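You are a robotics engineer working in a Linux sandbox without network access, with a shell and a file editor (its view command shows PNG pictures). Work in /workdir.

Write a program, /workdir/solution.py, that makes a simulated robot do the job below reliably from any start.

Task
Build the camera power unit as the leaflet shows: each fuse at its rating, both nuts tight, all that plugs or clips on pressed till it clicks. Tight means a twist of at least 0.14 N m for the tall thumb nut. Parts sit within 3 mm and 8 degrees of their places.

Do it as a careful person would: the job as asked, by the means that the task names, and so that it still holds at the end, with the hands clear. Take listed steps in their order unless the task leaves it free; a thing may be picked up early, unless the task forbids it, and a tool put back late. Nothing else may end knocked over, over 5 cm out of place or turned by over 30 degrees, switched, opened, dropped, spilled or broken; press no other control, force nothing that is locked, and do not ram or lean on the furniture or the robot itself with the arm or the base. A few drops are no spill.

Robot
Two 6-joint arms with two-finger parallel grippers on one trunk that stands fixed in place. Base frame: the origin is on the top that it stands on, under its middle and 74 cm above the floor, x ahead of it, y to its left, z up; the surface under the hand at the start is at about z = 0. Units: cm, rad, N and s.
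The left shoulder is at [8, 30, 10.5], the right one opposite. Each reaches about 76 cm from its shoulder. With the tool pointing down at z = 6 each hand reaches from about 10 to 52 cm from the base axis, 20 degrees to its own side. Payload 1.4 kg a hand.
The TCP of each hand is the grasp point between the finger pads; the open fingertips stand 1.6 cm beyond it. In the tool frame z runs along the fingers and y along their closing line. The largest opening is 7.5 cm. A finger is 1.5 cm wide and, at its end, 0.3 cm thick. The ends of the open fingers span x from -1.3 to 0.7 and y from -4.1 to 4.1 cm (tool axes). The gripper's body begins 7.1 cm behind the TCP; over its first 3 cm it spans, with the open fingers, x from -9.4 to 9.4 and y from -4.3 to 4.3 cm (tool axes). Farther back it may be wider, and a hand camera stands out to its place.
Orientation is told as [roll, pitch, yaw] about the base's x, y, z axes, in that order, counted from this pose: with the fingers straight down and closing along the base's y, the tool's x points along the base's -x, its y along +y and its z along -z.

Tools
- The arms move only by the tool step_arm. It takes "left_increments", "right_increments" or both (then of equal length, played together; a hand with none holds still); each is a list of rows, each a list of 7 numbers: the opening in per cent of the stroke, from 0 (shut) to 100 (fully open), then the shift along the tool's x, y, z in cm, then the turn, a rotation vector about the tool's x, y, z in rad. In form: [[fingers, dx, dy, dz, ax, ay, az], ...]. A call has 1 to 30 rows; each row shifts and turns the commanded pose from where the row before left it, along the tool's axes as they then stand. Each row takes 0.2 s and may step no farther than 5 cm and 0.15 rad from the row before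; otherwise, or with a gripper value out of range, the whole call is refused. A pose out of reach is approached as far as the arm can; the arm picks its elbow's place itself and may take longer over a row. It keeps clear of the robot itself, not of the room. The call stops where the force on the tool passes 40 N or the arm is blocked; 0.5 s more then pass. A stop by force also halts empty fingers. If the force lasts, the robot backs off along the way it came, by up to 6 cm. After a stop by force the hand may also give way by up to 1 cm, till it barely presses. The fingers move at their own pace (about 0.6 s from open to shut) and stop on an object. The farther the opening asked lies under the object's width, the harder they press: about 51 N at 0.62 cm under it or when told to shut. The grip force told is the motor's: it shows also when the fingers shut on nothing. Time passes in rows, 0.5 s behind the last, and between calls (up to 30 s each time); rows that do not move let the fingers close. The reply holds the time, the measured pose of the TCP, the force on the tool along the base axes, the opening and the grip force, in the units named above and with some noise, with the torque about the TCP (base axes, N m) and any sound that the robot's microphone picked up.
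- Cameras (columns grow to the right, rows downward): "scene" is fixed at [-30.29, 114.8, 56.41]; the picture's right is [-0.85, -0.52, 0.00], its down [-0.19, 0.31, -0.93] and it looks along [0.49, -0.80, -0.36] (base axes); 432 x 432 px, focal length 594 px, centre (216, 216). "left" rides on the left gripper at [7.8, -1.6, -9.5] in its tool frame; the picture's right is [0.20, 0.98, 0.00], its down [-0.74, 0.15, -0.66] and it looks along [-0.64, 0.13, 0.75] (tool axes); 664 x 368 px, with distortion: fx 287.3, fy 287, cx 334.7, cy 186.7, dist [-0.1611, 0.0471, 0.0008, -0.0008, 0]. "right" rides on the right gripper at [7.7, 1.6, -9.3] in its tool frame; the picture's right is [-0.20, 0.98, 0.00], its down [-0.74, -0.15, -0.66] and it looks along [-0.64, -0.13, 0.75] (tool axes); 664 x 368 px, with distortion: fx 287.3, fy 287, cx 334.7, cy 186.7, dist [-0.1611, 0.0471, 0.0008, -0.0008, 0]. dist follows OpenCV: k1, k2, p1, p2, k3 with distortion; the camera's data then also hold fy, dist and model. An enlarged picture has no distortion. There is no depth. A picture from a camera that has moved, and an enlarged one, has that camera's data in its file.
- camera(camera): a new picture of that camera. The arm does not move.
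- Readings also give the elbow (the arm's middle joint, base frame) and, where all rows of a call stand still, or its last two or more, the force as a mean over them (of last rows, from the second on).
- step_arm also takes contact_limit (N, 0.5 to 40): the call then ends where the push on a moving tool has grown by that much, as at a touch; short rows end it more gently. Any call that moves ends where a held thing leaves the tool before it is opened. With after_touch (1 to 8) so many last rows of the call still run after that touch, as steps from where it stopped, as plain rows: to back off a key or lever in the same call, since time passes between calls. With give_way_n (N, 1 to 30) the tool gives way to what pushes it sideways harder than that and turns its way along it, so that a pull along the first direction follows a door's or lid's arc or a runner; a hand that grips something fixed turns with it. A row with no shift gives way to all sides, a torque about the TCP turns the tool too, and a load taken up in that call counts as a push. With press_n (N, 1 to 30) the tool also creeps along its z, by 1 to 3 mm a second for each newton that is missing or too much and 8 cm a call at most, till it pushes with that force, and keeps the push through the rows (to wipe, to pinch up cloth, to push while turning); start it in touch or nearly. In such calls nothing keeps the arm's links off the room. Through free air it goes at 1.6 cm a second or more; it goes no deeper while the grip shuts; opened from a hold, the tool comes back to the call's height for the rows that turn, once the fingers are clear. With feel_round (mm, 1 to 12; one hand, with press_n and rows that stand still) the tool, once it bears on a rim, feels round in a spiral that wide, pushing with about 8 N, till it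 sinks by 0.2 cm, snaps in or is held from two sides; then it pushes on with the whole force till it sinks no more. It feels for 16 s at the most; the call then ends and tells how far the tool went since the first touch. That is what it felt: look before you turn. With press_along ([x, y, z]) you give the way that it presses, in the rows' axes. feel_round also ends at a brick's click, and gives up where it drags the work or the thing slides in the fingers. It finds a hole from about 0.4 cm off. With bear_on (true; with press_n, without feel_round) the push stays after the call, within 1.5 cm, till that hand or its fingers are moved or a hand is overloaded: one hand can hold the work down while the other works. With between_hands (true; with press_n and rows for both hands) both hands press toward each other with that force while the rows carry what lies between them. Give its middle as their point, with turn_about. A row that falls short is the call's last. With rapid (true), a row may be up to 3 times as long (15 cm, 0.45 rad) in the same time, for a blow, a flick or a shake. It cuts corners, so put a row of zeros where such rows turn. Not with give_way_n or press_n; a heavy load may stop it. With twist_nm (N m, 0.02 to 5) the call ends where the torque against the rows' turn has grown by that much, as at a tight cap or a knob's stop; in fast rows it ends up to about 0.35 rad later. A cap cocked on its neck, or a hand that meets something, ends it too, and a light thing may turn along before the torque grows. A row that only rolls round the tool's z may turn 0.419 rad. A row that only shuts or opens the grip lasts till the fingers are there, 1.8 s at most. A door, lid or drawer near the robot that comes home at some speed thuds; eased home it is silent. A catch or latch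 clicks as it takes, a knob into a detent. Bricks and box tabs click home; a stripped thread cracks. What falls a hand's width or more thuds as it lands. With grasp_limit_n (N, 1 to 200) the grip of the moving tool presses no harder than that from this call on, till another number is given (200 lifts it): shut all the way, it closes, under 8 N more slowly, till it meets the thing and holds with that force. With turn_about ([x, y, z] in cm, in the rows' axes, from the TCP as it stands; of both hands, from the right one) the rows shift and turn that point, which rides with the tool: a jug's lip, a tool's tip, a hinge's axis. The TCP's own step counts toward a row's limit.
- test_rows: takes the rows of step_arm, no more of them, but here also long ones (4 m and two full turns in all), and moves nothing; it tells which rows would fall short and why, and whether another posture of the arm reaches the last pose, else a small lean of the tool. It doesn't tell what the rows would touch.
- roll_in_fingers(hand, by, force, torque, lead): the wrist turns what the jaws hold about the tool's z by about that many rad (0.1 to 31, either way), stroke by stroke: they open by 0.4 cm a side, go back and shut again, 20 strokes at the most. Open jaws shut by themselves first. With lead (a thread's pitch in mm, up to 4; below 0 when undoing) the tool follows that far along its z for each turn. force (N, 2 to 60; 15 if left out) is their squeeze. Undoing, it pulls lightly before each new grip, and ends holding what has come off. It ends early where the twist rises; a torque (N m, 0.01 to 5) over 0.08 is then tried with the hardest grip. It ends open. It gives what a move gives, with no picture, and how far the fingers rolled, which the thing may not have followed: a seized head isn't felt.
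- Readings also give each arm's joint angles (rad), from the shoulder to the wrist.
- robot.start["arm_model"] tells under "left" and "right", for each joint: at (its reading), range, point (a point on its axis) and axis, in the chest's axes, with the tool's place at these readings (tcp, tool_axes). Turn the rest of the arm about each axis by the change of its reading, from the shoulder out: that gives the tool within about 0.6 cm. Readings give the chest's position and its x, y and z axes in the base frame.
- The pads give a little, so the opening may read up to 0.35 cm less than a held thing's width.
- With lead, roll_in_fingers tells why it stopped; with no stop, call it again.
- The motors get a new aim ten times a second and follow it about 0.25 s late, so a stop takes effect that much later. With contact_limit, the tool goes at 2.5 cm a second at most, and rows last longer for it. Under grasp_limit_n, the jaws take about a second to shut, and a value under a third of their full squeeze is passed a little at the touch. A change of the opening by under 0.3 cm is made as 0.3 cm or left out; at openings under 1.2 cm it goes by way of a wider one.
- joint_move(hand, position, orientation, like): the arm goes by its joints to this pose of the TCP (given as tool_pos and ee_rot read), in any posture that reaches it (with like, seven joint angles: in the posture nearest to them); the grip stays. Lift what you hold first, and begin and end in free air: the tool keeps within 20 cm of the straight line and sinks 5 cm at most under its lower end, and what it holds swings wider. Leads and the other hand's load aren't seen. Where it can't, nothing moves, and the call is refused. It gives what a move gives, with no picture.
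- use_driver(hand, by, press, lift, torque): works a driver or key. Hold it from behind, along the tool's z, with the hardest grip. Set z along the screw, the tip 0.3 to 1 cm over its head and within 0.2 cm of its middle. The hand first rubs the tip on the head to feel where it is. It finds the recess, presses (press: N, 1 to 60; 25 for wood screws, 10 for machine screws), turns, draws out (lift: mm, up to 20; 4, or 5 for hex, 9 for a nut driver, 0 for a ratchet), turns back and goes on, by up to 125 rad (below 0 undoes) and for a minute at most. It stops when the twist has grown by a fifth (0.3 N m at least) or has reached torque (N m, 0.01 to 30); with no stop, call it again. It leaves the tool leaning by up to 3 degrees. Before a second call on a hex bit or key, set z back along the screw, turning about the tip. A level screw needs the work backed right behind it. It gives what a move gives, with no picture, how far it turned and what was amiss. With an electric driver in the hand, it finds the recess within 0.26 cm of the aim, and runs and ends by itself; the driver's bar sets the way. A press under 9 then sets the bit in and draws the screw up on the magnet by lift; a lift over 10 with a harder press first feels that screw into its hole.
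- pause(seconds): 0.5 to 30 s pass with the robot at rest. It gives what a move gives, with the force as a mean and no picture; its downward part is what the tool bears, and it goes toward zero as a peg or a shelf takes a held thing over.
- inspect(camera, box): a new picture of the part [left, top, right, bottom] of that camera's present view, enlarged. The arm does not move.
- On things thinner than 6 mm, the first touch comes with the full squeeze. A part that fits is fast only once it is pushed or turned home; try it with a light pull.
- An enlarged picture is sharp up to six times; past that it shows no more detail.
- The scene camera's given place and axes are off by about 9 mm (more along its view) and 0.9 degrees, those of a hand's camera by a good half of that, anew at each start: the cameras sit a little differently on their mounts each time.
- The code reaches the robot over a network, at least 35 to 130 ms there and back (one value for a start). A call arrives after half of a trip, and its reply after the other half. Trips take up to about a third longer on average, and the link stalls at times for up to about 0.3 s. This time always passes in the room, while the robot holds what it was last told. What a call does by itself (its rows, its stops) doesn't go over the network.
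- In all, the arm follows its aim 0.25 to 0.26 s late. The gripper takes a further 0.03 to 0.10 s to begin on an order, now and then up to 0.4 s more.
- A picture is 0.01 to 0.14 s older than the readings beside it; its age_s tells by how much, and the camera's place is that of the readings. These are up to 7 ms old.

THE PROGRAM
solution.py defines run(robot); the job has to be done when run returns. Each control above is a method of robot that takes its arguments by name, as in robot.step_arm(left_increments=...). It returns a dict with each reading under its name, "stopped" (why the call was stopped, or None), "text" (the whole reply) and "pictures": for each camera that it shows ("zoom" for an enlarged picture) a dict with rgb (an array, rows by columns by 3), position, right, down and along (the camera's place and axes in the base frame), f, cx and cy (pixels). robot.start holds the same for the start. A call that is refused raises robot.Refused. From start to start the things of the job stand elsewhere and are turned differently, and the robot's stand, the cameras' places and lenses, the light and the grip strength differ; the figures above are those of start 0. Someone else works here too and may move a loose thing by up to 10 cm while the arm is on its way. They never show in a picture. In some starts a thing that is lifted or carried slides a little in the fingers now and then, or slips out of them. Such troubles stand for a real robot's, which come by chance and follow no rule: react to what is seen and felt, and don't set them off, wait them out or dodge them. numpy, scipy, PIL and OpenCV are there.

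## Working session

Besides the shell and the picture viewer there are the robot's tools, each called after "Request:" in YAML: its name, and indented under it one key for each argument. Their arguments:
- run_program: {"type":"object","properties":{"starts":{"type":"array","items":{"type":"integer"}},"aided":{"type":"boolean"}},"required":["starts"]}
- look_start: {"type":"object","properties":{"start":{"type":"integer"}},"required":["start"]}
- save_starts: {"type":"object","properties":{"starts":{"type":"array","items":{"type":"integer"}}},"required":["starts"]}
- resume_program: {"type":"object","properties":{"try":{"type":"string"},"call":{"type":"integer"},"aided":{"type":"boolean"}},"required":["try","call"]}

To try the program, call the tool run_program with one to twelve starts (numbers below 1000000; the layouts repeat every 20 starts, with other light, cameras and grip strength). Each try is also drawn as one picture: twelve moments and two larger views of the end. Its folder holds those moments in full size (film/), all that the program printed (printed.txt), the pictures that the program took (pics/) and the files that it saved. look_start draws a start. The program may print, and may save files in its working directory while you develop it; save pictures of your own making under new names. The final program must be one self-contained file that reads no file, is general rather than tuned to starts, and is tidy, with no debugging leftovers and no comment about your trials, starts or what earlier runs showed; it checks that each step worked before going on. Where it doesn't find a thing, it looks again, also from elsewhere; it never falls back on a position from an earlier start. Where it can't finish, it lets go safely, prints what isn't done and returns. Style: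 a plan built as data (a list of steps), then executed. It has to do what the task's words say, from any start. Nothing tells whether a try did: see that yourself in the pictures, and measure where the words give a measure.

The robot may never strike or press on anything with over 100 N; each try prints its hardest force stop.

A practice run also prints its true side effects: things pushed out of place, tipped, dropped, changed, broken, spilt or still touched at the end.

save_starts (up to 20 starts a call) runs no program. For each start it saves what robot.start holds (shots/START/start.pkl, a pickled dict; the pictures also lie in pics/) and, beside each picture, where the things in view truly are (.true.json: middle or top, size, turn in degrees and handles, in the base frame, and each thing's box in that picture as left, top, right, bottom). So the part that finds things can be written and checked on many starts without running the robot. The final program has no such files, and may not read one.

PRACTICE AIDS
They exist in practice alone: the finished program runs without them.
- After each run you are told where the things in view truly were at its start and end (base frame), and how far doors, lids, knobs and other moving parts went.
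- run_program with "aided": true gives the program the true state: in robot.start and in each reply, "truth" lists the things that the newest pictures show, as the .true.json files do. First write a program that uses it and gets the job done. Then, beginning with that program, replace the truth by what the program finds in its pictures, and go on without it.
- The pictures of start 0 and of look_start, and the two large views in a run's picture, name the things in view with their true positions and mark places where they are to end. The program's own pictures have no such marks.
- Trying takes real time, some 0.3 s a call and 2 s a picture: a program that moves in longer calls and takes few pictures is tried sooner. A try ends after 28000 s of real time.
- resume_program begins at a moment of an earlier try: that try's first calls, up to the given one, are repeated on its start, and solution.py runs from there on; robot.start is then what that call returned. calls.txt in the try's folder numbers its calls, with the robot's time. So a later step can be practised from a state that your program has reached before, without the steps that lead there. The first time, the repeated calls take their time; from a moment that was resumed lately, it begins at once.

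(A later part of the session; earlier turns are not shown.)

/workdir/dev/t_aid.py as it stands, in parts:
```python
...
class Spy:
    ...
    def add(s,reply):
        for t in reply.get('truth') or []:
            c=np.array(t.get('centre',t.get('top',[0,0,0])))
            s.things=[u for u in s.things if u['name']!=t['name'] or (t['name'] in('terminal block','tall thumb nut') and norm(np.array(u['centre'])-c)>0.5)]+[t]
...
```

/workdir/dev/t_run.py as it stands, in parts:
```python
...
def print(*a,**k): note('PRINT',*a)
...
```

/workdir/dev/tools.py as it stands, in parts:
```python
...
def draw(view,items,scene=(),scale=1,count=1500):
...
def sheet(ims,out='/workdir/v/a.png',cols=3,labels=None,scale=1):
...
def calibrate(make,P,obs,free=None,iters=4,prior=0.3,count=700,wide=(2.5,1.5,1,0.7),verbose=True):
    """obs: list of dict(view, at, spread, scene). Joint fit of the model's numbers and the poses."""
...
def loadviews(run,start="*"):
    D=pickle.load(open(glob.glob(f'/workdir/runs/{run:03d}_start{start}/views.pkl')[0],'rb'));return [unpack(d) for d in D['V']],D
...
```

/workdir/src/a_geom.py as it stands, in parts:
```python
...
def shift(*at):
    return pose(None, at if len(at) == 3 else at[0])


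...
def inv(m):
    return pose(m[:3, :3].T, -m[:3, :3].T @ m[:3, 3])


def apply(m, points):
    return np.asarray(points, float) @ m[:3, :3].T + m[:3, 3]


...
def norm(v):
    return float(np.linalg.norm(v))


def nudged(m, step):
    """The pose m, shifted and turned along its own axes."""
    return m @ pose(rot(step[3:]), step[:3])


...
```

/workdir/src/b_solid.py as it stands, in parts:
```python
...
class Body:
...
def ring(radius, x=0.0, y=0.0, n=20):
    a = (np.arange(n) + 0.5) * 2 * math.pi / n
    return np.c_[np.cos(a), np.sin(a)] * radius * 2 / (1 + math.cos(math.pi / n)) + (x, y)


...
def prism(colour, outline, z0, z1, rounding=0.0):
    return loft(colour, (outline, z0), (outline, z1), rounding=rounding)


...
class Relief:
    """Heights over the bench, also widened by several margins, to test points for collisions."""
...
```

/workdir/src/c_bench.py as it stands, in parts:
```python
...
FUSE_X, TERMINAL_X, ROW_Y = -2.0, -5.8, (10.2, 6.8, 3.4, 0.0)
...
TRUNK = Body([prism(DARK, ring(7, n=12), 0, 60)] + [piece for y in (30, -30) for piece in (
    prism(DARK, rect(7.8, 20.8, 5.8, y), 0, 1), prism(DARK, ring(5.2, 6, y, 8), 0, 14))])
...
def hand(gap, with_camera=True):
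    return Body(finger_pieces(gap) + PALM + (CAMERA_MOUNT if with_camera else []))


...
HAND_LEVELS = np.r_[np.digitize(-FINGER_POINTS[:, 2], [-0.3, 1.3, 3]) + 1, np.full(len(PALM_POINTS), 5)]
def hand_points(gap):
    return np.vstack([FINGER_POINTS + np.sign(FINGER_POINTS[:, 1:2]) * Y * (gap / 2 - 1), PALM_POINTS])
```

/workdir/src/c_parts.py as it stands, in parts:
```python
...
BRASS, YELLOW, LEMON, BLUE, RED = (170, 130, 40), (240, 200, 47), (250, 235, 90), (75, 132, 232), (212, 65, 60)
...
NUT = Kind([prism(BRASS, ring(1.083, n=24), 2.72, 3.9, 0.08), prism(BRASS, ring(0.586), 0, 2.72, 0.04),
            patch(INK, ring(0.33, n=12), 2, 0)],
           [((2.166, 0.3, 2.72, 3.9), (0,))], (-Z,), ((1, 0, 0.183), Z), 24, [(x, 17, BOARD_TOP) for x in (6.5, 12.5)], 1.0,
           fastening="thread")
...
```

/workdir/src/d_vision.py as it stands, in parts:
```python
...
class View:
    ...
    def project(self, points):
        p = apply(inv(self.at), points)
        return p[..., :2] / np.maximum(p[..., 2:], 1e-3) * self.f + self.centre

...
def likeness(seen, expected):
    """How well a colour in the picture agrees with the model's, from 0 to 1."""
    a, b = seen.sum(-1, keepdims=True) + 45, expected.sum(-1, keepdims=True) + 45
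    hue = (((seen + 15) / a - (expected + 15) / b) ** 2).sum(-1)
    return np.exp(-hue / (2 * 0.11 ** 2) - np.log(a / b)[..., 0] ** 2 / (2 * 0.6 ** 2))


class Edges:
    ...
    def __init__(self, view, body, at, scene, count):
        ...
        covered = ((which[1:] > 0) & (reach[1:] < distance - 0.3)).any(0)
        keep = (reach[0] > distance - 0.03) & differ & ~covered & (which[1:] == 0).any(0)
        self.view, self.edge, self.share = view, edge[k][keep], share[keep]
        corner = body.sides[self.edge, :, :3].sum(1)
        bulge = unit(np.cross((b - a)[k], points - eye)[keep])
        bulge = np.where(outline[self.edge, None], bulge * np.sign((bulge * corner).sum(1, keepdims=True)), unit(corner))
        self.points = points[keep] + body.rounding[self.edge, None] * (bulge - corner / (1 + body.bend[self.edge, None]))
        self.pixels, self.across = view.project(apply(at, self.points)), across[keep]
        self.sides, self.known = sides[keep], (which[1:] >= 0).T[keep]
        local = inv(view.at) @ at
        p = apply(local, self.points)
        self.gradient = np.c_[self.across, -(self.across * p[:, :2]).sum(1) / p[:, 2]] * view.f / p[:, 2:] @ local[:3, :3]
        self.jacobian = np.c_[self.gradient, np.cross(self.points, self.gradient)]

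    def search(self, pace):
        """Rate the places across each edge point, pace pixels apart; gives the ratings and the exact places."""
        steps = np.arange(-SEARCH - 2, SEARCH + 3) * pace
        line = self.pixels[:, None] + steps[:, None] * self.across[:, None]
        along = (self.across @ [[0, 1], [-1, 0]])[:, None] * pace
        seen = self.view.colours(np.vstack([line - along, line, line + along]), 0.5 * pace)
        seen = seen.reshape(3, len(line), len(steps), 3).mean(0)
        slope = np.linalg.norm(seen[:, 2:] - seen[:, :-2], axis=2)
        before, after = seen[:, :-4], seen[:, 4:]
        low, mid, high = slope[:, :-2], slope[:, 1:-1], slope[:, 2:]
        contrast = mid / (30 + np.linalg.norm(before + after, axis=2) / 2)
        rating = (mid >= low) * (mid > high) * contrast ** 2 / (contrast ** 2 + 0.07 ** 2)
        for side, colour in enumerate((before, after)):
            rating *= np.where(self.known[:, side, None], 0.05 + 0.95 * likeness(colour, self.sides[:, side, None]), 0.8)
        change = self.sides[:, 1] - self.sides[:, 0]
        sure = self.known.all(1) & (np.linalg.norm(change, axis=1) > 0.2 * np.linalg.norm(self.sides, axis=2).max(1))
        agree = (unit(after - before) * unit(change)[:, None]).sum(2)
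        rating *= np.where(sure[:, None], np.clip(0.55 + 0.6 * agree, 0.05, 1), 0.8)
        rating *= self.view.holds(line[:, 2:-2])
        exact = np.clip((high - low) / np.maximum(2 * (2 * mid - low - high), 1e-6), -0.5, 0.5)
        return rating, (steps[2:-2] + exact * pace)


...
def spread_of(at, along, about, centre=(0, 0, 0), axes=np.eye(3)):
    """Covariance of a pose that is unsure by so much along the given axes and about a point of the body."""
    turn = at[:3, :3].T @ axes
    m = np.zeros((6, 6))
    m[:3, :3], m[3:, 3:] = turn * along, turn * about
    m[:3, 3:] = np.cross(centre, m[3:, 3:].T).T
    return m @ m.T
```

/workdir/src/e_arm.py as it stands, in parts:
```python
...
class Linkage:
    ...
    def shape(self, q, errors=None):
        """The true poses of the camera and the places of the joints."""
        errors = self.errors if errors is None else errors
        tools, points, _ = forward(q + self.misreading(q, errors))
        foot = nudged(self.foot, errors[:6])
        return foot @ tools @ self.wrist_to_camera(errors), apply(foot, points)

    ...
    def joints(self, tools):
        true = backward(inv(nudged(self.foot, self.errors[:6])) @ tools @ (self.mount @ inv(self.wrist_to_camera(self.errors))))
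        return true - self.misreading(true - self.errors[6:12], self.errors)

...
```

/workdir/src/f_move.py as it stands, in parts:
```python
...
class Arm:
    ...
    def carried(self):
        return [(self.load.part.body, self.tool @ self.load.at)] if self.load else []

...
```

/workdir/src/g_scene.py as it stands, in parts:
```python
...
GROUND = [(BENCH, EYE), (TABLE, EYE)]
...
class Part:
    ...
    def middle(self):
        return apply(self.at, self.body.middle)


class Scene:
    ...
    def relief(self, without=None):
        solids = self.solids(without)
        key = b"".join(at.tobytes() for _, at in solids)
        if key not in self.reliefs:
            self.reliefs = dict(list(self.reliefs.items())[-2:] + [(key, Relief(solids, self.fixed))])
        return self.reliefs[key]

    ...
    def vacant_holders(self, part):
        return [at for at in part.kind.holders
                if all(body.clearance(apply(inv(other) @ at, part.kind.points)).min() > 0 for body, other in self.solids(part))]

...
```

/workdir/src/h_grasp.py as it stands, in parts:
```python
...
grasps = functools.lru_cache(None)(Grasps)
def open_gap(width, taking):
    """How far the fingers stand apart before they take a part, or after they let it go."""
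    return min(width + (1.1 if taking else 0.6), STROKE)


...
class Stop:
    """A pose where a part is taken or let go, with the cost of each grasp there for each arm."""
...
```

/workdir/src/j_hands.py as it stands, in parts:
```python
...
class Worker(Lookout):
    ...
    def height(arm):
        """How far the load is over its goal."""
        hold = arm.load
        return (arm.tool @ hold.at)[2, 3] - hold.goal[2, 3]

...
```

View /workdir/v/a.png

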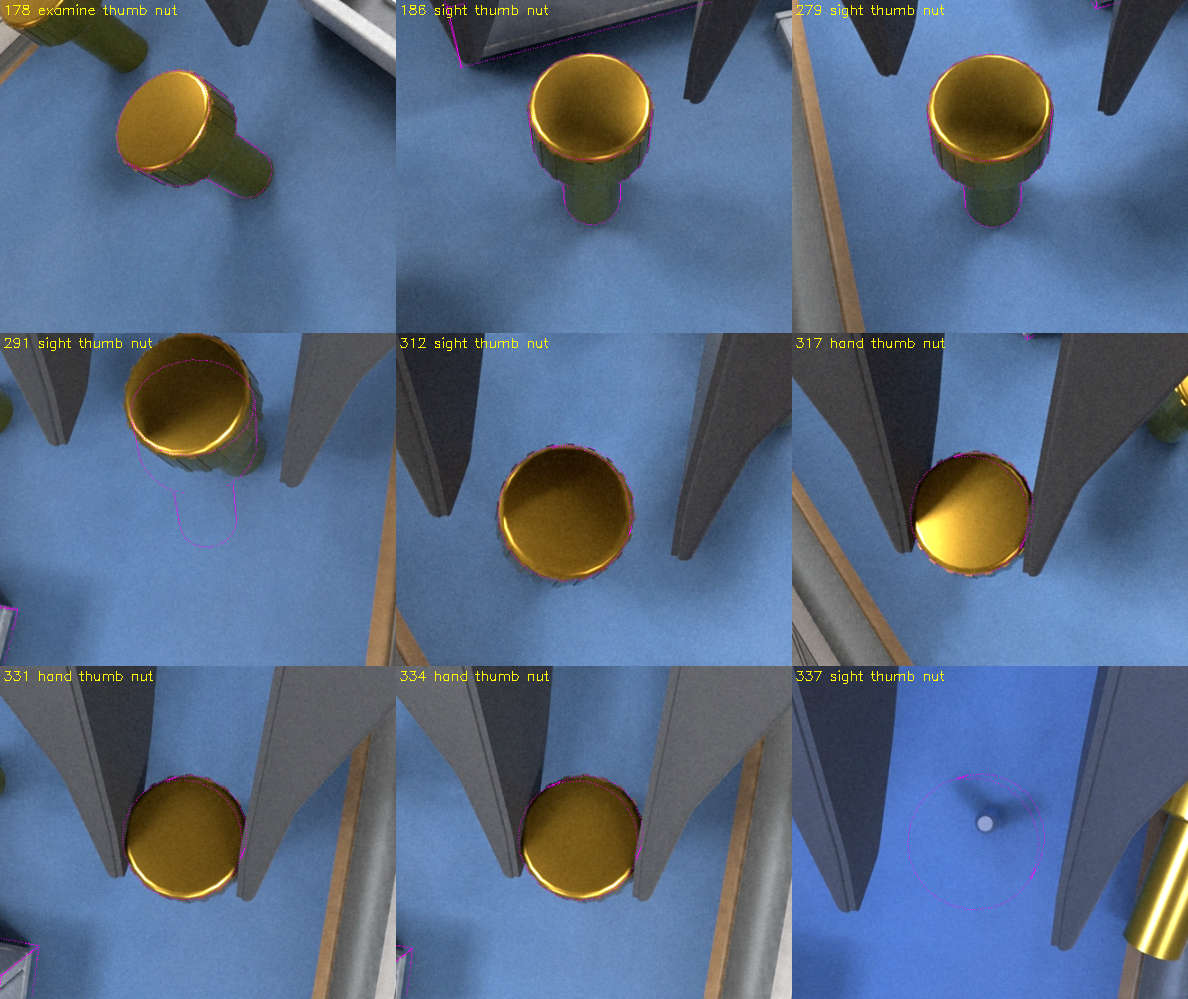

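```bash
cd /workdir; nproc; free -g | head -2; sed -n '/\[ 267 369\] =====/,/\[ 312 432/p' runs/018_start12/log.txt | cut -c1-200; grep -n "plan\|PRINT\|DONE\|FAILED\|heard\|pressed home\|left at" runs/018_start{9,13,11}/log.txt | cut -d: -f3- | cut -c1-170 | uniq -f3 | head -90
```

```text
2
               total        used        free      shared  buff/cache   available
Mem:               3           0           3           0           0           3
[ 267 369] ===== thumb nut call 198
[ 269 371] anchor left 0.41 346 [ 0.03 -0.05 -0.01 -0. 0. -0. ]
[ 269 373] examine thumb nut [(1.02), (0.62), (0.37)] [(0.81), (0.52), (0.31)] 0.3 0.0
[ 272 376] anchor left 0.57 693 [ 0. -0.09 -0.01 0. 0. -0.01]
[ 272 378] examine thumb nut [(1.69), (1.21), (1.02)] [(1.0), (0.6), (0.4), (0.37)] 0.41 0.0
[ 272 382] plan thumb nut ((3.17), ['left'])
[ 279 386] anchor left 0.41 380 [ 0.04 0.02 0.05 0. -0. 0. ]
[ 279 387] sight thumb nut 0.22 321 [0.02 0.06 0.08] [-0. 0. -0.03]
[ 279 387] PRINT thumb nut: it does not lie where it was seen
[ 280 389] anchor left 0.44 433 [ 0.04 -0.05 -0.01 0. 0. -0. ]
[ 280 390] examine thumb nut [(1.59), (1.06), (1.02)] [(1.26), (0.85), (0.74)] 0.41 0.0
[ 280 392] plan thumb nut ((3.33), ['left'])
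[ 291 400] anchor left 0.43 649 [ 0.04 -0.09 0.04 0. -0. 0. ]
[ 291 400] sight thumb nut 0.06 296 [0.08 0.39 0.28] [ 0.01 -0.06 0.1 ]
[ 291 400] PRINT thumb nut: it does not lie where it was seen
[ 293 402] anchor left 0.4 667 [ 0.03 -0.06 0.03 0. -0. 0. ]
[ 293 403] examine thumb nut [(1.31), (0.93), (0.87)] [(1.0), (0.78), (0.61)] 0.22 0.0
[ 293 419] plan thumb nut ((6.43), ['left', 'left'])
[ 312 431] anchor left 0.59 496 [ 0.03 -0.06 0.01 -0. 0. -0. ]
[ 312 432] sight thumb nut 0.3 265 [0.5 0.06 0.57] [ 0.03 -0.11 -0.01]
[ 108 181] plan relay ((4.71), ['right', 'right'])
[ 150 219] left at [-0.09 -1.56 -0.03 0.01 -0. -0. ] seated False
[ 157 228] plan relay ((2.88), ['right'])
[ 165 235] PRINT relay: it does not lie where it was seen
[ 180 254] plan relay ((2.64), ['right'])
[ 214 316] said right heard: snap
[ 219 326] left at [ 0.05 0.17 0.02 -0. -0.01 -0.05] seated True
[ 219 326] DONE relay
[ 233 368] plan buzzer False
[ 233 368] PRINT buzzer: no way was found to grip the buzzer and bring it to its place
[ 233 388] plan buzzer False
[ 233 388] PRINT buzzer: no way was found to grip the buzzer and bring it to its place
[ 233 405] plan buzzer False
[ 233 405] PRINT buzzer: no way was found to grip the buzzer and bring it to its place
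[ 233 428] plan buzzer False
[ 233 428] PRINT buzzer: no way was found to grip the buzzer and bring it to its place
[ 233 445] plan buzzer False
[ 233 445] PRINT buzzer: no way was found to grip the buzzer and bring it to its place
[ 233 458] plan buzzer False
[ 233 458] PRINT buzzer: no way was found to grip the buzzer and bring it to its place
[ 233 470] plan buzzer False
[ 233 470] PRINT buzzer: no way was found to grip the buzzer and bring it to its place
[ 233 483] plan buzzer False
[ 233 484] PRINT buzzer: no way was found to grip the buzzer and bring it to its place
[ 233 498] plan buzzer False
[ 233 498] PRINT buzzer: no way was found to grip the buzzer and bring it to its place
[ 233 512] plan buzzer False
[ 233 512] PRINT buzzer: no way was found to grip the buzzer and bring it to its place
[ 233 512] FAILED buzzer the buzzer could not be brought to its place
[ 265 536] plan tamper contact ((8.18), ['right', 'right', 'right'])
[ 289 559] left at [-0.05 0.02 -0.15 -0. 0. -0. ] seated False
[ 289 562] plan tamper contact ((6.11), ['right', 'right'])
[ 315 598] left at [-0.08 0.03 0.06 0. 0.04 0.02] seated False
[ 315 598] plan tamper contact ((2.0), ['right'])
[ 341 630] said right heard: snap
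[ 346 636] left at [ 0.02 0.08 -0.04 0.01 0. 0. ] seated True
[ 346 636] DONE tamper contact
[ 353 652] plan terminal block ((9.89), ['left', 'left', 'left'])
[ 381 679] left at [-0. 0.02 0.08 -0. 0.02 -0.01] seated False
[ 381 688] plan terminal block ((7.81), ['left', 'left'])
[ 409 719] left at [-0.11 -0.1 0. 0. -0.04 0.11] seated False
[ 409 719] plan terminal block ((2.04), ['left'])
[ 438 758] said left heard: snap
[ 441 764] left at [-0.05 0.05 -0.04 0. 0.02 -0.01] seated True
[ 441 764] DONE terminal block
[ 443 772] plan terminal block ((9.25), ['right', 'right', 'left'])
[ 475 804] left at [-0.02 -0.07 0.01 0.01 0.01 0. ] seated False
[ 475 809] plan terminal block ((6.83), ['right', 'left'])
[ 510 857] left at [-0.05 0.04 0.02 0. -0.01 0.01] seated False
[ 510 857] plan terminal block ((1.95), ['left'])
[ 544 901] said left heard: snap
[ 548 907] left at [-0.06 -0.01 0.03 0.01 0.02 -0.01] seated True
[ 548 907] DONE terminal block
[ 125 162] plan relay ((1.54), ['right'])
[ 157 222] said right heard: snap
[ 162 230] left at [-0.05 0.12 -0.04 0. 0.01 0. ] seated True
[ 162 230] DONE relay
[ 166 239] plan buzzer ((2.07), ['right'])
[ 198 285] said right heard: snap
[ 202 293] left at [-0.07 -0.15 -0.06 0.03 -0.01 0. ] seated True
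[ 202 293] DONE buzzer
[ 205 304] plan tamper contact ((8.28), ['right', 'right', 'right'])
[ 232 332] left at [-0.09 -0.06 0.07 0.01 -0. 0.01] seated False
[ 232 337] plan tamper contact ((6.18), ['right', 'right'])
[ 266 381] left at [ 0.02 -0.14 0.07 0. -0. -0. ] seated False
[ 270 387] plan tamper contact ((1.87), ['right'])
[ 296 424] said right heard: snap
[ 300 431] left at [ 0.05 -0.03 -0.1 0.01 0. 0. ] seated True
[ 300 431] DONE tamper contact
[ 308 452] plan terminal block ((10.62), ['right', 'left', 'right', 'left'])
[ 342 486] left at [ 0.07 0.04 -0.03 -0.01 -0. -0.02] seated False
[ 342 492] plan terminal block ((7.85), ['left', 'right', 'left'])
[ 374 520] left at [ 0. 0.1 -0.06 0.01 -0.01 0. ] seated False
[ 374 529] plan terminal block ((5.91), ['right', 'left'])
[ 428 603] left at [-0.17 0.1 0.15 0. 0. 0.01] seated False
[ 428 604] plan terminal block ((1.93), ['left'])
[ 440 613] PRINT terminal block: it does not lie where it was seen
[ 444 618] plan terminal block ((1.81), ['left'])
[ 489 688] left at [-0.05 0.09 0.23 0.01 0.02 -0.02] seated False
[ 489 688] FAILED terminal block limit
[ 493 702] plan terminal block ((7.85), ['left', 'right', 'left'])
[ 521 727] left at [ 0.04 0.04 -0.02 0.01 -0.01 0. ] seated False
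[ 521 732] plan terminal block ((5.94), ['right', 'left'])
[ 563 777] left at [-0.18 -0.02 0.14 0.01 -0.01 -0. ] seated False
[ 563 778] FAILED 130, in travel
[ 106 164] plan 3 A fuse False
[ 106 164] PRINT 3 A fuse: no way was found to grip the 3 A fuse and bring it to its place
[ 106 166] plan 3 A fuse False
[ 106 166] PRINT 3 A fuse: no way was found to grip the 3 A fuse and bring it to its place
[ 106 169] plan 3 A fuse False
```

```bash
cd /workdir; cat dev/t_plan.py dev/poses.py dev/sol.py; ls shots | tr '\n' ' '; python3 -c "
import json
d=json.load(open('shots/11/pics/000_scene.true.json'))
for t in (d if isinstance(d,list) else d['things']): print({k:v for k,v in t.items() if k not in('box',)})
" | cut -c1-260; grep -n "stock\|examine" runs/018_start11/log.txt | cut -c1-150 | head -30
```

```text
from tools import *
V,D=loadviews(12,7)
start=pickle.load(open('/workdir/shots/7/start.pkl','rb'))
class Rb: pass
rb=Rb();rb.start=start
w=Worker(rb);sc=w.scene;sc.unknown=0
for a in w.arms:
    d=D['link'][a.side];a.linkage.foot=d['foot'];a.linkage.errors=d['errors'];a.linkage.spread=d['spread']
sc.fixed.add(TRUNK,shift(-36.5,-3,0))
names={'supply module':'supply module','standby block battery':'battery','purple blade fuse':'3 A fuse','red blade fuse':'10 A fuse','grey blade fuse':'2 A fuse','orange blade fuse':'5 A fuse','plug-in relay':'relay','round buzzer':'buzzer','tall thumb nut':'thumb nut'}
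for (n,c),t in D['truth'].items():
    p=[p for p in sc.parts if p.name==names.get(n,n) and p.at is None]
    if not p: continue
    p=p[0];turn=rot(Z*math.radians(t['yaw']+90))
    if t['tilt']>45: turn=turn@(rot(X*math.pi/2) if n=='plug-in relay' else rot(Y*math.radians(t['tilt'] if 'nut' in n else 90)))
    at=pose(turn,np.array(c)-(36.5,3,0))@shift(-p.body.middle)
    p.at=shift(Z*(t['foot_top_z'][0]-apply(at,p.body.corners)[:,2].min()))@at
SE={'supply module':[(4.6,5.7,1.5)],'thumb nut':[(5.8,10.8,1.7),(5.8,.6,1.7)],'relay':[(-5.5,-3.8,2.9)],'buzzer':[(-1.4,-3.8,2.9)],'tamper contact':[(5,-4,2.4)],
 **{f'{a} A fuse':[(-2,y,3.3)] for a,y in zip((2,3,5,10),ROW_Y)},'fuse guard':[(-2,5.1,2.1)],'terminal block':[(-5.8,y,3) for y in ROW_Y],'battery':[(0,-9.4,1.5)],'battery clip':[(0,-9.4,6.68)]}
for n,seats in SE.items():
    for p,seat in zip([p for p in sc.parts if p.name==n],seats):
        t=time.time()
        try:
            H=plan_holds(w.arms,p,shift(seat))
            for h in H:
                a,b=h.start@inv(h.at),h.goal@inv(h.at)
                print('    ',h.arm.side,'tilt',round(math.degrees(angle(a[:3,2],-Z))),round(math.degrees(angle(b[:3,2],-Z))),'cam up',round(a[2,0],1),round(b[2,0],1),'w',h.width,'to',h.goal[:3,3],h.sunk,'tcp',inv(h.at)[:3,3])
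        except Trouble as e: print(n,e)
        print('   t',round(time.time()-t,1));p.at=shift(seat)
import json,glob,collections
D=collections.defaultdict(list)
for s in range(20):
    seen={}
    for f in glob.glob(f'shots/{s}/pics/*.true.json'):
        d=json.load(open(f))
        for t in (d if isinstance(d,list) else d.get('things',d)): seen[(t['name'],tuple(t['centre']))]=t
    for t in seen.values():
        n=t['name'];n='fuse' if 'blade' in n else n
        z=t.get('foot_top_z',[0,0])
        D[n].append(f"{s}:({t['centre'][0]:.0f},{t['centre'][1]:.0f})t{t.get('tilt')}h{z[1]-z[0]:.1f}")
for n,l in D.items(): print(n,len(l),' '.join(l));print()
import glob as _g
for _f in sorted(_g.glob('/workdir/src/*.py')):
    exec(compile(open(_f).read(),_f,'exec'),globals())
import pickle,json,sys,time
np.set_printoptions(precision=3,suppress=True,linewidth=200)
0 1 10 11 12 13 14 15 16 17 18 19 2 3 4 5 6 7 8 9 {'name': 'supply module', 'centre': [36.2, 24.2, 2.3], 'size': [11.9, 5.1, 2.8], 'yaw': 71.0, 'tilt': 0, 'foot_top_z': [0.9, 3.7]}
{'name': 'standby block battery', 'centre': [40.5, -22.0, 3.5], 'size': [4.3, 9.7, 5.2], 'yaw': -90.0, 'tilt': 0, 'foot_top_z': [0.9, 6.1]}
{'name': 'terminal block', 'centre': [20.8, 23.2, 1.5], 'size': [1.6, 1.2, 2.3], 'yaw': -114.0, 'tilt': 90, 'foot_top_z': [0.9, 2.2]}
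{'name': 'terminal block', 'centre': [13.3, 8.2, 0.6], 'size': [1.6, 1.2, 2.3], 'yaw': 59.0, 'tilt': 90, 'foot_top_z': [0.0, 1.3]}
{'name': 'terminal block', 'centre': [14.5, 16.4, 0.6], 'size': [1.6, 1.2, 2.3], 'yaw': -39.0, 'tilt': 90, 'foot_top_z': [0.0, 1.3]}
{'name': 'terminal block', 'centre': [43.7, 8.6, 1.5], 'size': [1.6, 1.2, 2.3], 'yaw': -174.0, 'tilt': 90, 'foot_top_z': [0.9, 2.2]}
{'name': 'fuse guard', 'centre': [23.3, -38.2, 1.6], 'size': [13.0, 1.5, 2.9], 'yaw': 88.0, 'tilt': 90, 'foot_top_z': [0.0, 3.2]}
{'name': 'plug-in relay', 'centre': [26.9, -21.2, 2.0], 'size': [2.2, 2.8, 4.0], 'yaw': -104.0, 'tilt': 90, 'foot_top_z': [0.9, 3.1]}
{'name': 'round buzzer', 'centre': [34.1, -41.2, 1.0], 'size': [2.1, 2.1, 2.0], 'yaw': 15.0, 'tilt': 0, 'foot_top_z': [0.0, 2.0]}
{'name': 'tamper contact', 'centre': [35.5, -34.9, 1.5], 'size': [2.8, 1.2, 2.3], 'yaw': -154.0, 'tilt': 90, 'foot_top_z': [0.9, 2.1]}
{'name': 'tall thumb nut', 'centre': [44.0, 15.0, 2.9], 'size': [2.2, 2.2, 3.9], 'yaw': -90.0, 'tilt': 0, 'foot_top_z': [0.9, 4.8]}
{'name': 'tall thumb nut', 'centre': [38.0, 15.0, 2.9], 'size': [2.2, 2.2, 3.9], 'yaw': -90.0, 'tilt': 0, 'foot_top_z': [0.9, 4.8]}
{'name': 'battery clip', 'centre': [47.2, -31.9, 1.9], 'size': [5.1, 2.4, 4.7], 'yaw': 6.0, 'tilt': 83, 'foot_top_z': [0.0, 3.8]}
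{'name': 'orange t-shirt', 'centre': [41.1, 46.9, 4.6], 'corners': [[31.6, 54.9, 0.5], [29.3, 42.3, 1.0], [49.7, 38.2, 6.7], [51.4, 56.4, 1.5]], 'top_z': 14.1, 'own_corners': [[45.5, 56.8, 0.2], [43.5, 53.5, 0.1], [37.1, 56.5, 3.0], [38.6, 56.6, 0.4]], 'lies_o
{'name': 'blue job board', 'centre': [34.0, -2.0, 1.1], 'size': [72.0, 27.0, 2.1], 'yaw': -90.0, 'tilt': 0, 'foot_top_z': [0.0, 2.1]}
{'name': 'power unit chassis', 'centre': [31.5, -2.0, 2.1], 'size': [26.0, 17.0, 2.4], 'yaw': -90.0, 'tilt': 0, 'foot_top_z': [0.9, 3.3]}
27:[ 86 82] stock fuse guard 1.44 [ -8.26 -36.23 0.85]
28:[ 86 87] stock battery 1.48 [ 9.16 -19.9 3.47]
29:[ 86 92] stock relay 0.9 [ -4.66 -19.22 1.94]
30:[ 86 97] stock terminal block 1.43 [12.36 10.56 1.48]
31:[ 86 99] stock terminal block 1.28 [-16.97 18.38 0.64]
32:[ 86 101] stock terminal block 1.2 [-18.25 10.23 0.56]
33:[ 86 103] stock terminal block 1.31 [-10.66 25.22 1.52]
34:[ 86 107] stock thumb nut 1.36 [ 6.43 17.02 2.91]
35:[ 86 108] stock thumb nut 1.46 [12.51 17.03 2.77]
36:[ 86 113] stock supply module 1.6 [ 4.85 26.22 2.16]
37:[ 86 117] stock tamper contact 1.32 [ 4.04 -32.91 1.53]
38:[ 86 121] stock buzzer 1.14 [ 2.61 -39.25 0.97]
39:[ 86 125] stock 3 A fuse 1.39 [-2.64 29.54 1.19]
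40:[ 86 130] stock 10 A fuse 0.75 [-1.71 36.72 0.92]
41:[ 86 134] stock 5 A fuse 1.66 [-2.42 31.76 1.21]
42:[ 86 137] stock battery clip 1.07 [ 15.7 -29.89 1.85]
43:[ 86 140] stock 2 A fuse 1.57 [ 0.48 15.86 1.08]
50:[ 106 157] examine 3 A fuse [(1.84), (1.21), (1.1)] [(1.74), (0.92), (0.91)] 0.83 0.0
74:[ 131 202] examine 10 A fuse [(1.32), (1.19), (1.17)] [(1.35), (1.35), (1.11)] 0.0 0.0
76:[ 135 206] examine 10 A fuse [(1.69), (1.62), (1.24)] [(1.29), (1.21), (0.84), (0.83)] 0.07 0.0
100:[ 162 251] examine 2 A fuse [(1.68), (1.33), (1.27)] [(0.97), (0.92), (0.84)] 0.05 0.0
102:[ 166 255] examine 2 A fuse [(1.89), (1.27), (1.24)] [(1.77), (0.93), (0.75), (0.71)] 0.84 0.0
126:[ 192 296] examine 5 A fuse [(1.88), (1.36), (1.29)] [(1.4), (1.12), (1.04)] 0.27 0.0
150:[ 223 346] examine fuse guard [(2.15), (1.88), (1.84)] [(1.86), (1.42), (1.26)] 0.44 1.1
```

```bash
cd /workdir/dev; cat > off.py <<'EOF'
from tools import *
class Rb: pass
def world(run,st,with_parts=True):
    V,D=loadviews(run,st)
    rb=Rb();rb.start=pickle.load(open(f'/workdir/shots/{int(st)%20}/start.pkl','rb'))
    w=Worker(rb);sc=w.scene;sc.unknown=0
    for a in w.arms: a.linkage.__dict__.update(D['link'][a.side])
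    base=nudged(w.arms[0].linkage.foot,w.arms[0].linkage.errors[:6])@inv(w.arms[0].foot)
    sc.scenery.append((TRUNK,base));sc.fixed.add(TRUNK,base)
    if with_parts:
        for p,(n,at) in zip(sc.parts,D['parts']): p.at=at
    return w,V,D
SEATS=[('supply module',(4.6,5.7,1.5)),('thumb nut',(5.8,10.8,1.7)),('thumb nut',(5.8,0.6,1.7)),('relay',(-5.5,-3.8,2.9)),('buzzer',(-1.4,-3.8,2.9)),('tamper contact',(5,-4,2.4)),
 *[(f'{a} A fuse',(-2,y,3.3)) for a,y in zip((3,10,2,5),ROW_Y)],('fuse guard',(-2,5.1,2.1)),*[('terminal block',(-5.8,y,3.0)) for y in ROW_Y],('battery',(0,-9.4,1.5)),('battery clip',(0,-9.4,6.68))]
EOF
cat > t3.py <<'EOF'
from off import *
w,V,D=world(18,11)
for p in w.scene.parts:
    if p.name=='fuse guard': p.at=None
for name,seat in SEATS[6:10]:
    p=[p for p in w.scene.parts if p.name==name][0]
    print(name,p.at[:3,3],p.at[2,:3],apply(p.at,p.body.corners)[:,2].min(), len(grasps(p.kind).tools))
    f=Stop(w.arms,p,p.at);l=Stop(w.arms,p,shift(seat),taking=False,sunk=True)
    for a in w.arms: print('  ',a.side,np.isfinite(f.costs[a]).sum(),np.isfinite(l.costs[a]).sum(),(np.isfinite(f.costs[a])&np.isfinite(l.costs[a])).sum())
    for h in w.scene.vacant_holders(p):
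        s=Stop(w.arms,p,h,sunk=True);a=w.arms[0]
        print('   holder',h[:3,3],np.isfinite(s.costs[a]).sum(),(np.isfinite(f.costs[a])&np.isfinite(s.costs[a])).sum())
    T=(f.choices[f.turns[a]]@grasps(p.kind).tools)[np.isfinite(f.costs[a])]
    print('  tilts',np.unique(np.round(np.degrees(np.arccos(-T[:,2,2])))), np.unique(grasps(p.kind).widths[np.isfinite(f.costs[a])]))
EOF
python3 t3.py
```

```text
3 A fuse [-2.619 29.761  1.197] [-1. -0.  0.] 0.9199218750000001 9164
   left 0 1262 0
   right 0 1012 0
   holder [-0.5   18.5    1.635] 1222 0
   holder [-0.5   23.     1.635] 1076 0
   holder [-0.5   27.5    1.635] 1054 0
   holder [-0.5   32.     1.635] 1170 0
  tilts [] []
10 A fuse [-1.598 36.71   1.305] [ 0.615 -0.023 -0.788] 0.13490840059192677 9164
   left 56 1250 0
   right 0 1098 0
   holder [-0.5   18.5    1.635] 1222 0
   holder [-0.5   23.     1.635] 1096 0
   holder [-0.5   27.5    1.635] 1054 0
   holder [-0.5   32.     1.635] 1170 0
  tilts [ 1.  7.  8. 15. 16. 23.] [1.87]
2 A fuse [ 0.671 15.803  1.197] [-1. -0.  0.] 0.919921875 9164
   left 0 1284 0
   right 0 1144 0
   holder [-0.5   18.5    1.635] 1222 0
   holder [-0.5   23.     1.635] 1076 0
   holder [-0.5   27.5    1.635] 1060 0
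   holder [-0.5   32.     1.635] 1170 0
  tilts [] []
5 A fuse [-2.565 31.575  1.197] [-1. -0.  0.] 0.919921875 9164
   left 0 1220 0
   right 0 1168 0
   holder [-0.5   18.5    1.635] 1222 0
   holder [-0.5   23.     1.635] 1076 0
   holder [-0.5   27.5    1.635] 1054 0
   holder [-0.5   32.     1.635] 1170 0
  tilts [] []
```

```bash
cd /workdir/dev; cat > t3.py <<'EOF'
from off import *
w,V,D=world(18,11)
p=[p for p in w.scene.parts if p.name=='2 A fuse'][0];arm=w.arms[0];ways=grasps(p.kind)
tools=(p.at@p.kind.alike[:,None]@ways.tools).reshape(-1,4,4);widths=np.tile(ways.widths,2);relief=w.scene.relief(p)
i = np.flatnonzero((tools[:, 2, 2] < -0.3) & (np.abs(tools[:, 2, 1]) < 0.75));print(len(i),np.unique(widths[i]))
q=arm.linkage.joints(tools[i]);spare=np.minimum(q - arm.low, arm.high - q).min(1);i=i[spare>0.05];print(len(i))
pts=carried(tools[i],hand_points(open_gap(1.87,True)))
gap=pts[...,2]-relief.height(pts,HAND_LEVELS)-Relief.MARGINS[HAND_LEVELS]/2
k=np.argsort(-gap.min(1))[:5]
for j in k: print(gap[j].min(),pts[j,gap[j].argmin()],HAND_LEVELS[gap[j].argmin()],tools[i[j],2,2],tools[i[j],:3,3])
print(p.at)
print([(o.name,o.middle.round(1)) for o in w.scene.parts if o.at is not None and norm(o.middle-p.middle)<9])
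EOF
python3 t3.py
```

```text
2796 [1.87]
910
-0.33820108386588327 [-0.044 17.445  1.347] 1 -0.9659258262890681 [ 0.037 15.893  2.923]
-0.3382010838658837 [-0.044 17.445  1.347] 1 -0.9659258262890682 [ 0.037 15.893  2.923]
-0.3527769636294657 [ 0.01  17.437  1.332] 1 -0.9659258262890681 [ 0.483 15.83   2.802]
-0.35277696362946637 [ 0.01  17.437  1.332] 1 -0.9659258262890682 [ 0.483 15.83   2.802]
-0.3985469279936917 [ 0.179 17.413  1.286] 1 -0.9659258262890681 [ 0.26  15.861  2.863]
[[-0.    -0.14  -0.99   0.671]
 [ 0.    -0.99   0.14  15.803]
 [-1.    -0.     0.     1.197]
 [ 0.     0.     0.     1.   ]]
[('thumb nut', array([ 6.4, 17. ,  2.9])), ('2 A fuse', array([ 0.4, 15.8,  1.2]))]
```

```bash
cd /workdir/dev; python3 - <<'EOF'
import re
p='../src/d_vision.py';s=open(p).read()
s=s.replace("self.sides, self.known = sides[keep], (which[1:] >= 0).T[keep]","self.sides, self.known = sides[keep], ((which[1:] >= 0) & (colour[1:] != BRASS).any(2)).T[keep]")
s=s.replace("0.05 + 0.95 * likeness(colour, self.sides[:, side, None]), 0.8)","0.05 + 0.95 * likeness(colour, self.sides[:, side, None]), 0.85)")
open(p,'w').write(s)
EOF
cat > t3.py <<'EOF'
from off import *
obs=[]
for st in (8,12):
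    V,D=loadviews(18,st)
    for v in V:
        if v.name=='thumb nut' and v.tag in('examine','sight') and not 288<v.time<345:
            v.own=[(hand(round(v.gap,1),False),v.hand)]
            obs.append(dict(view=v,at=v.part_at,spread=spread_of(v.part_at,0.1,0.03,NUT.body.middle),scene=GROUND+v.own))
obs=obs[::2];print(len(obs))
def make(P):
    return Body([prism(BRASS, ring(P['R'], n=24), P['z1'], P['z2'], 0.04), prism(BRASS, ring(0.586), 0, P['z1'], 0.04),prism(BRASS, ring(P['r2'], n=24), P['z2'], P['z3'], 0.0)])
P=calibrate(make,dict(R=1.1,z1=2.72,z2=3.8,z3=3.9,r2=1.03),obs,prior=0.1)
B=make(P)
ims=[]
for o in obs[::3][:8]:
    v=o['view'];im=draw(v,[(B,o['at'])],scale=2,count=500);c=v.project(apply(o['at'],B.middle))*2;c=(np.array(im.shape[1::-1])-c).astype(int)
    ims.append(im[max(c[1]-220,0):c[1]+220,max(c[0]-180,0):c[0]+180])
sheet(ims,cols=4)
EOF
rm -f ../v/*.png; python3 t3.py
```

```text
26
iter 0 rms 0.539 support [0.32 0.37 0.33 0.33 0.35 0.35 0.35 0.33 0.33 0.31 0.3  0.31 0.31 0.31 0.34 0.28 0.31 0.32 0.37 0.35 0.42 0.22 0.24 0.24 0.21 0.19]
iter 1 rms 0.538 support [0.33 0.39 0.38 0.38 0.39 0.39 0.39 0.37 0.34 0.33 0.32 0.32 0.32 0.32 0.36 0.29 0.32 0.34 0.41 0.34 0.44 0.24 0.23 0.24 0.18 0.19]
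iter 2 rms 0.531 support [0.33 0.39 0.38 0.38 0.4  0.4  0.4  0.38 0.34 0.34 0.33 0.32 0.32 0.32 0.39 0.29 0.33 0.34 0.43 0.36 0.45 0.24 0.23 0.22 0.18 0.18]
iter 3 rms 0.476 support [0.32 0.38 0.38 0.39 0.39 0.4  0.39 0.38 0.33 0.34 0.33 0.32 0.33 0.33 0.39 0.29 0.32 0.34 0.43 0.37 0.46 0.23 0.24 0.21 0.18 0.18]
R=1.132(2)  z1=2.824(6)  z2=3.874(7)  z3=3.945(7)  r2=1.061(2)
```

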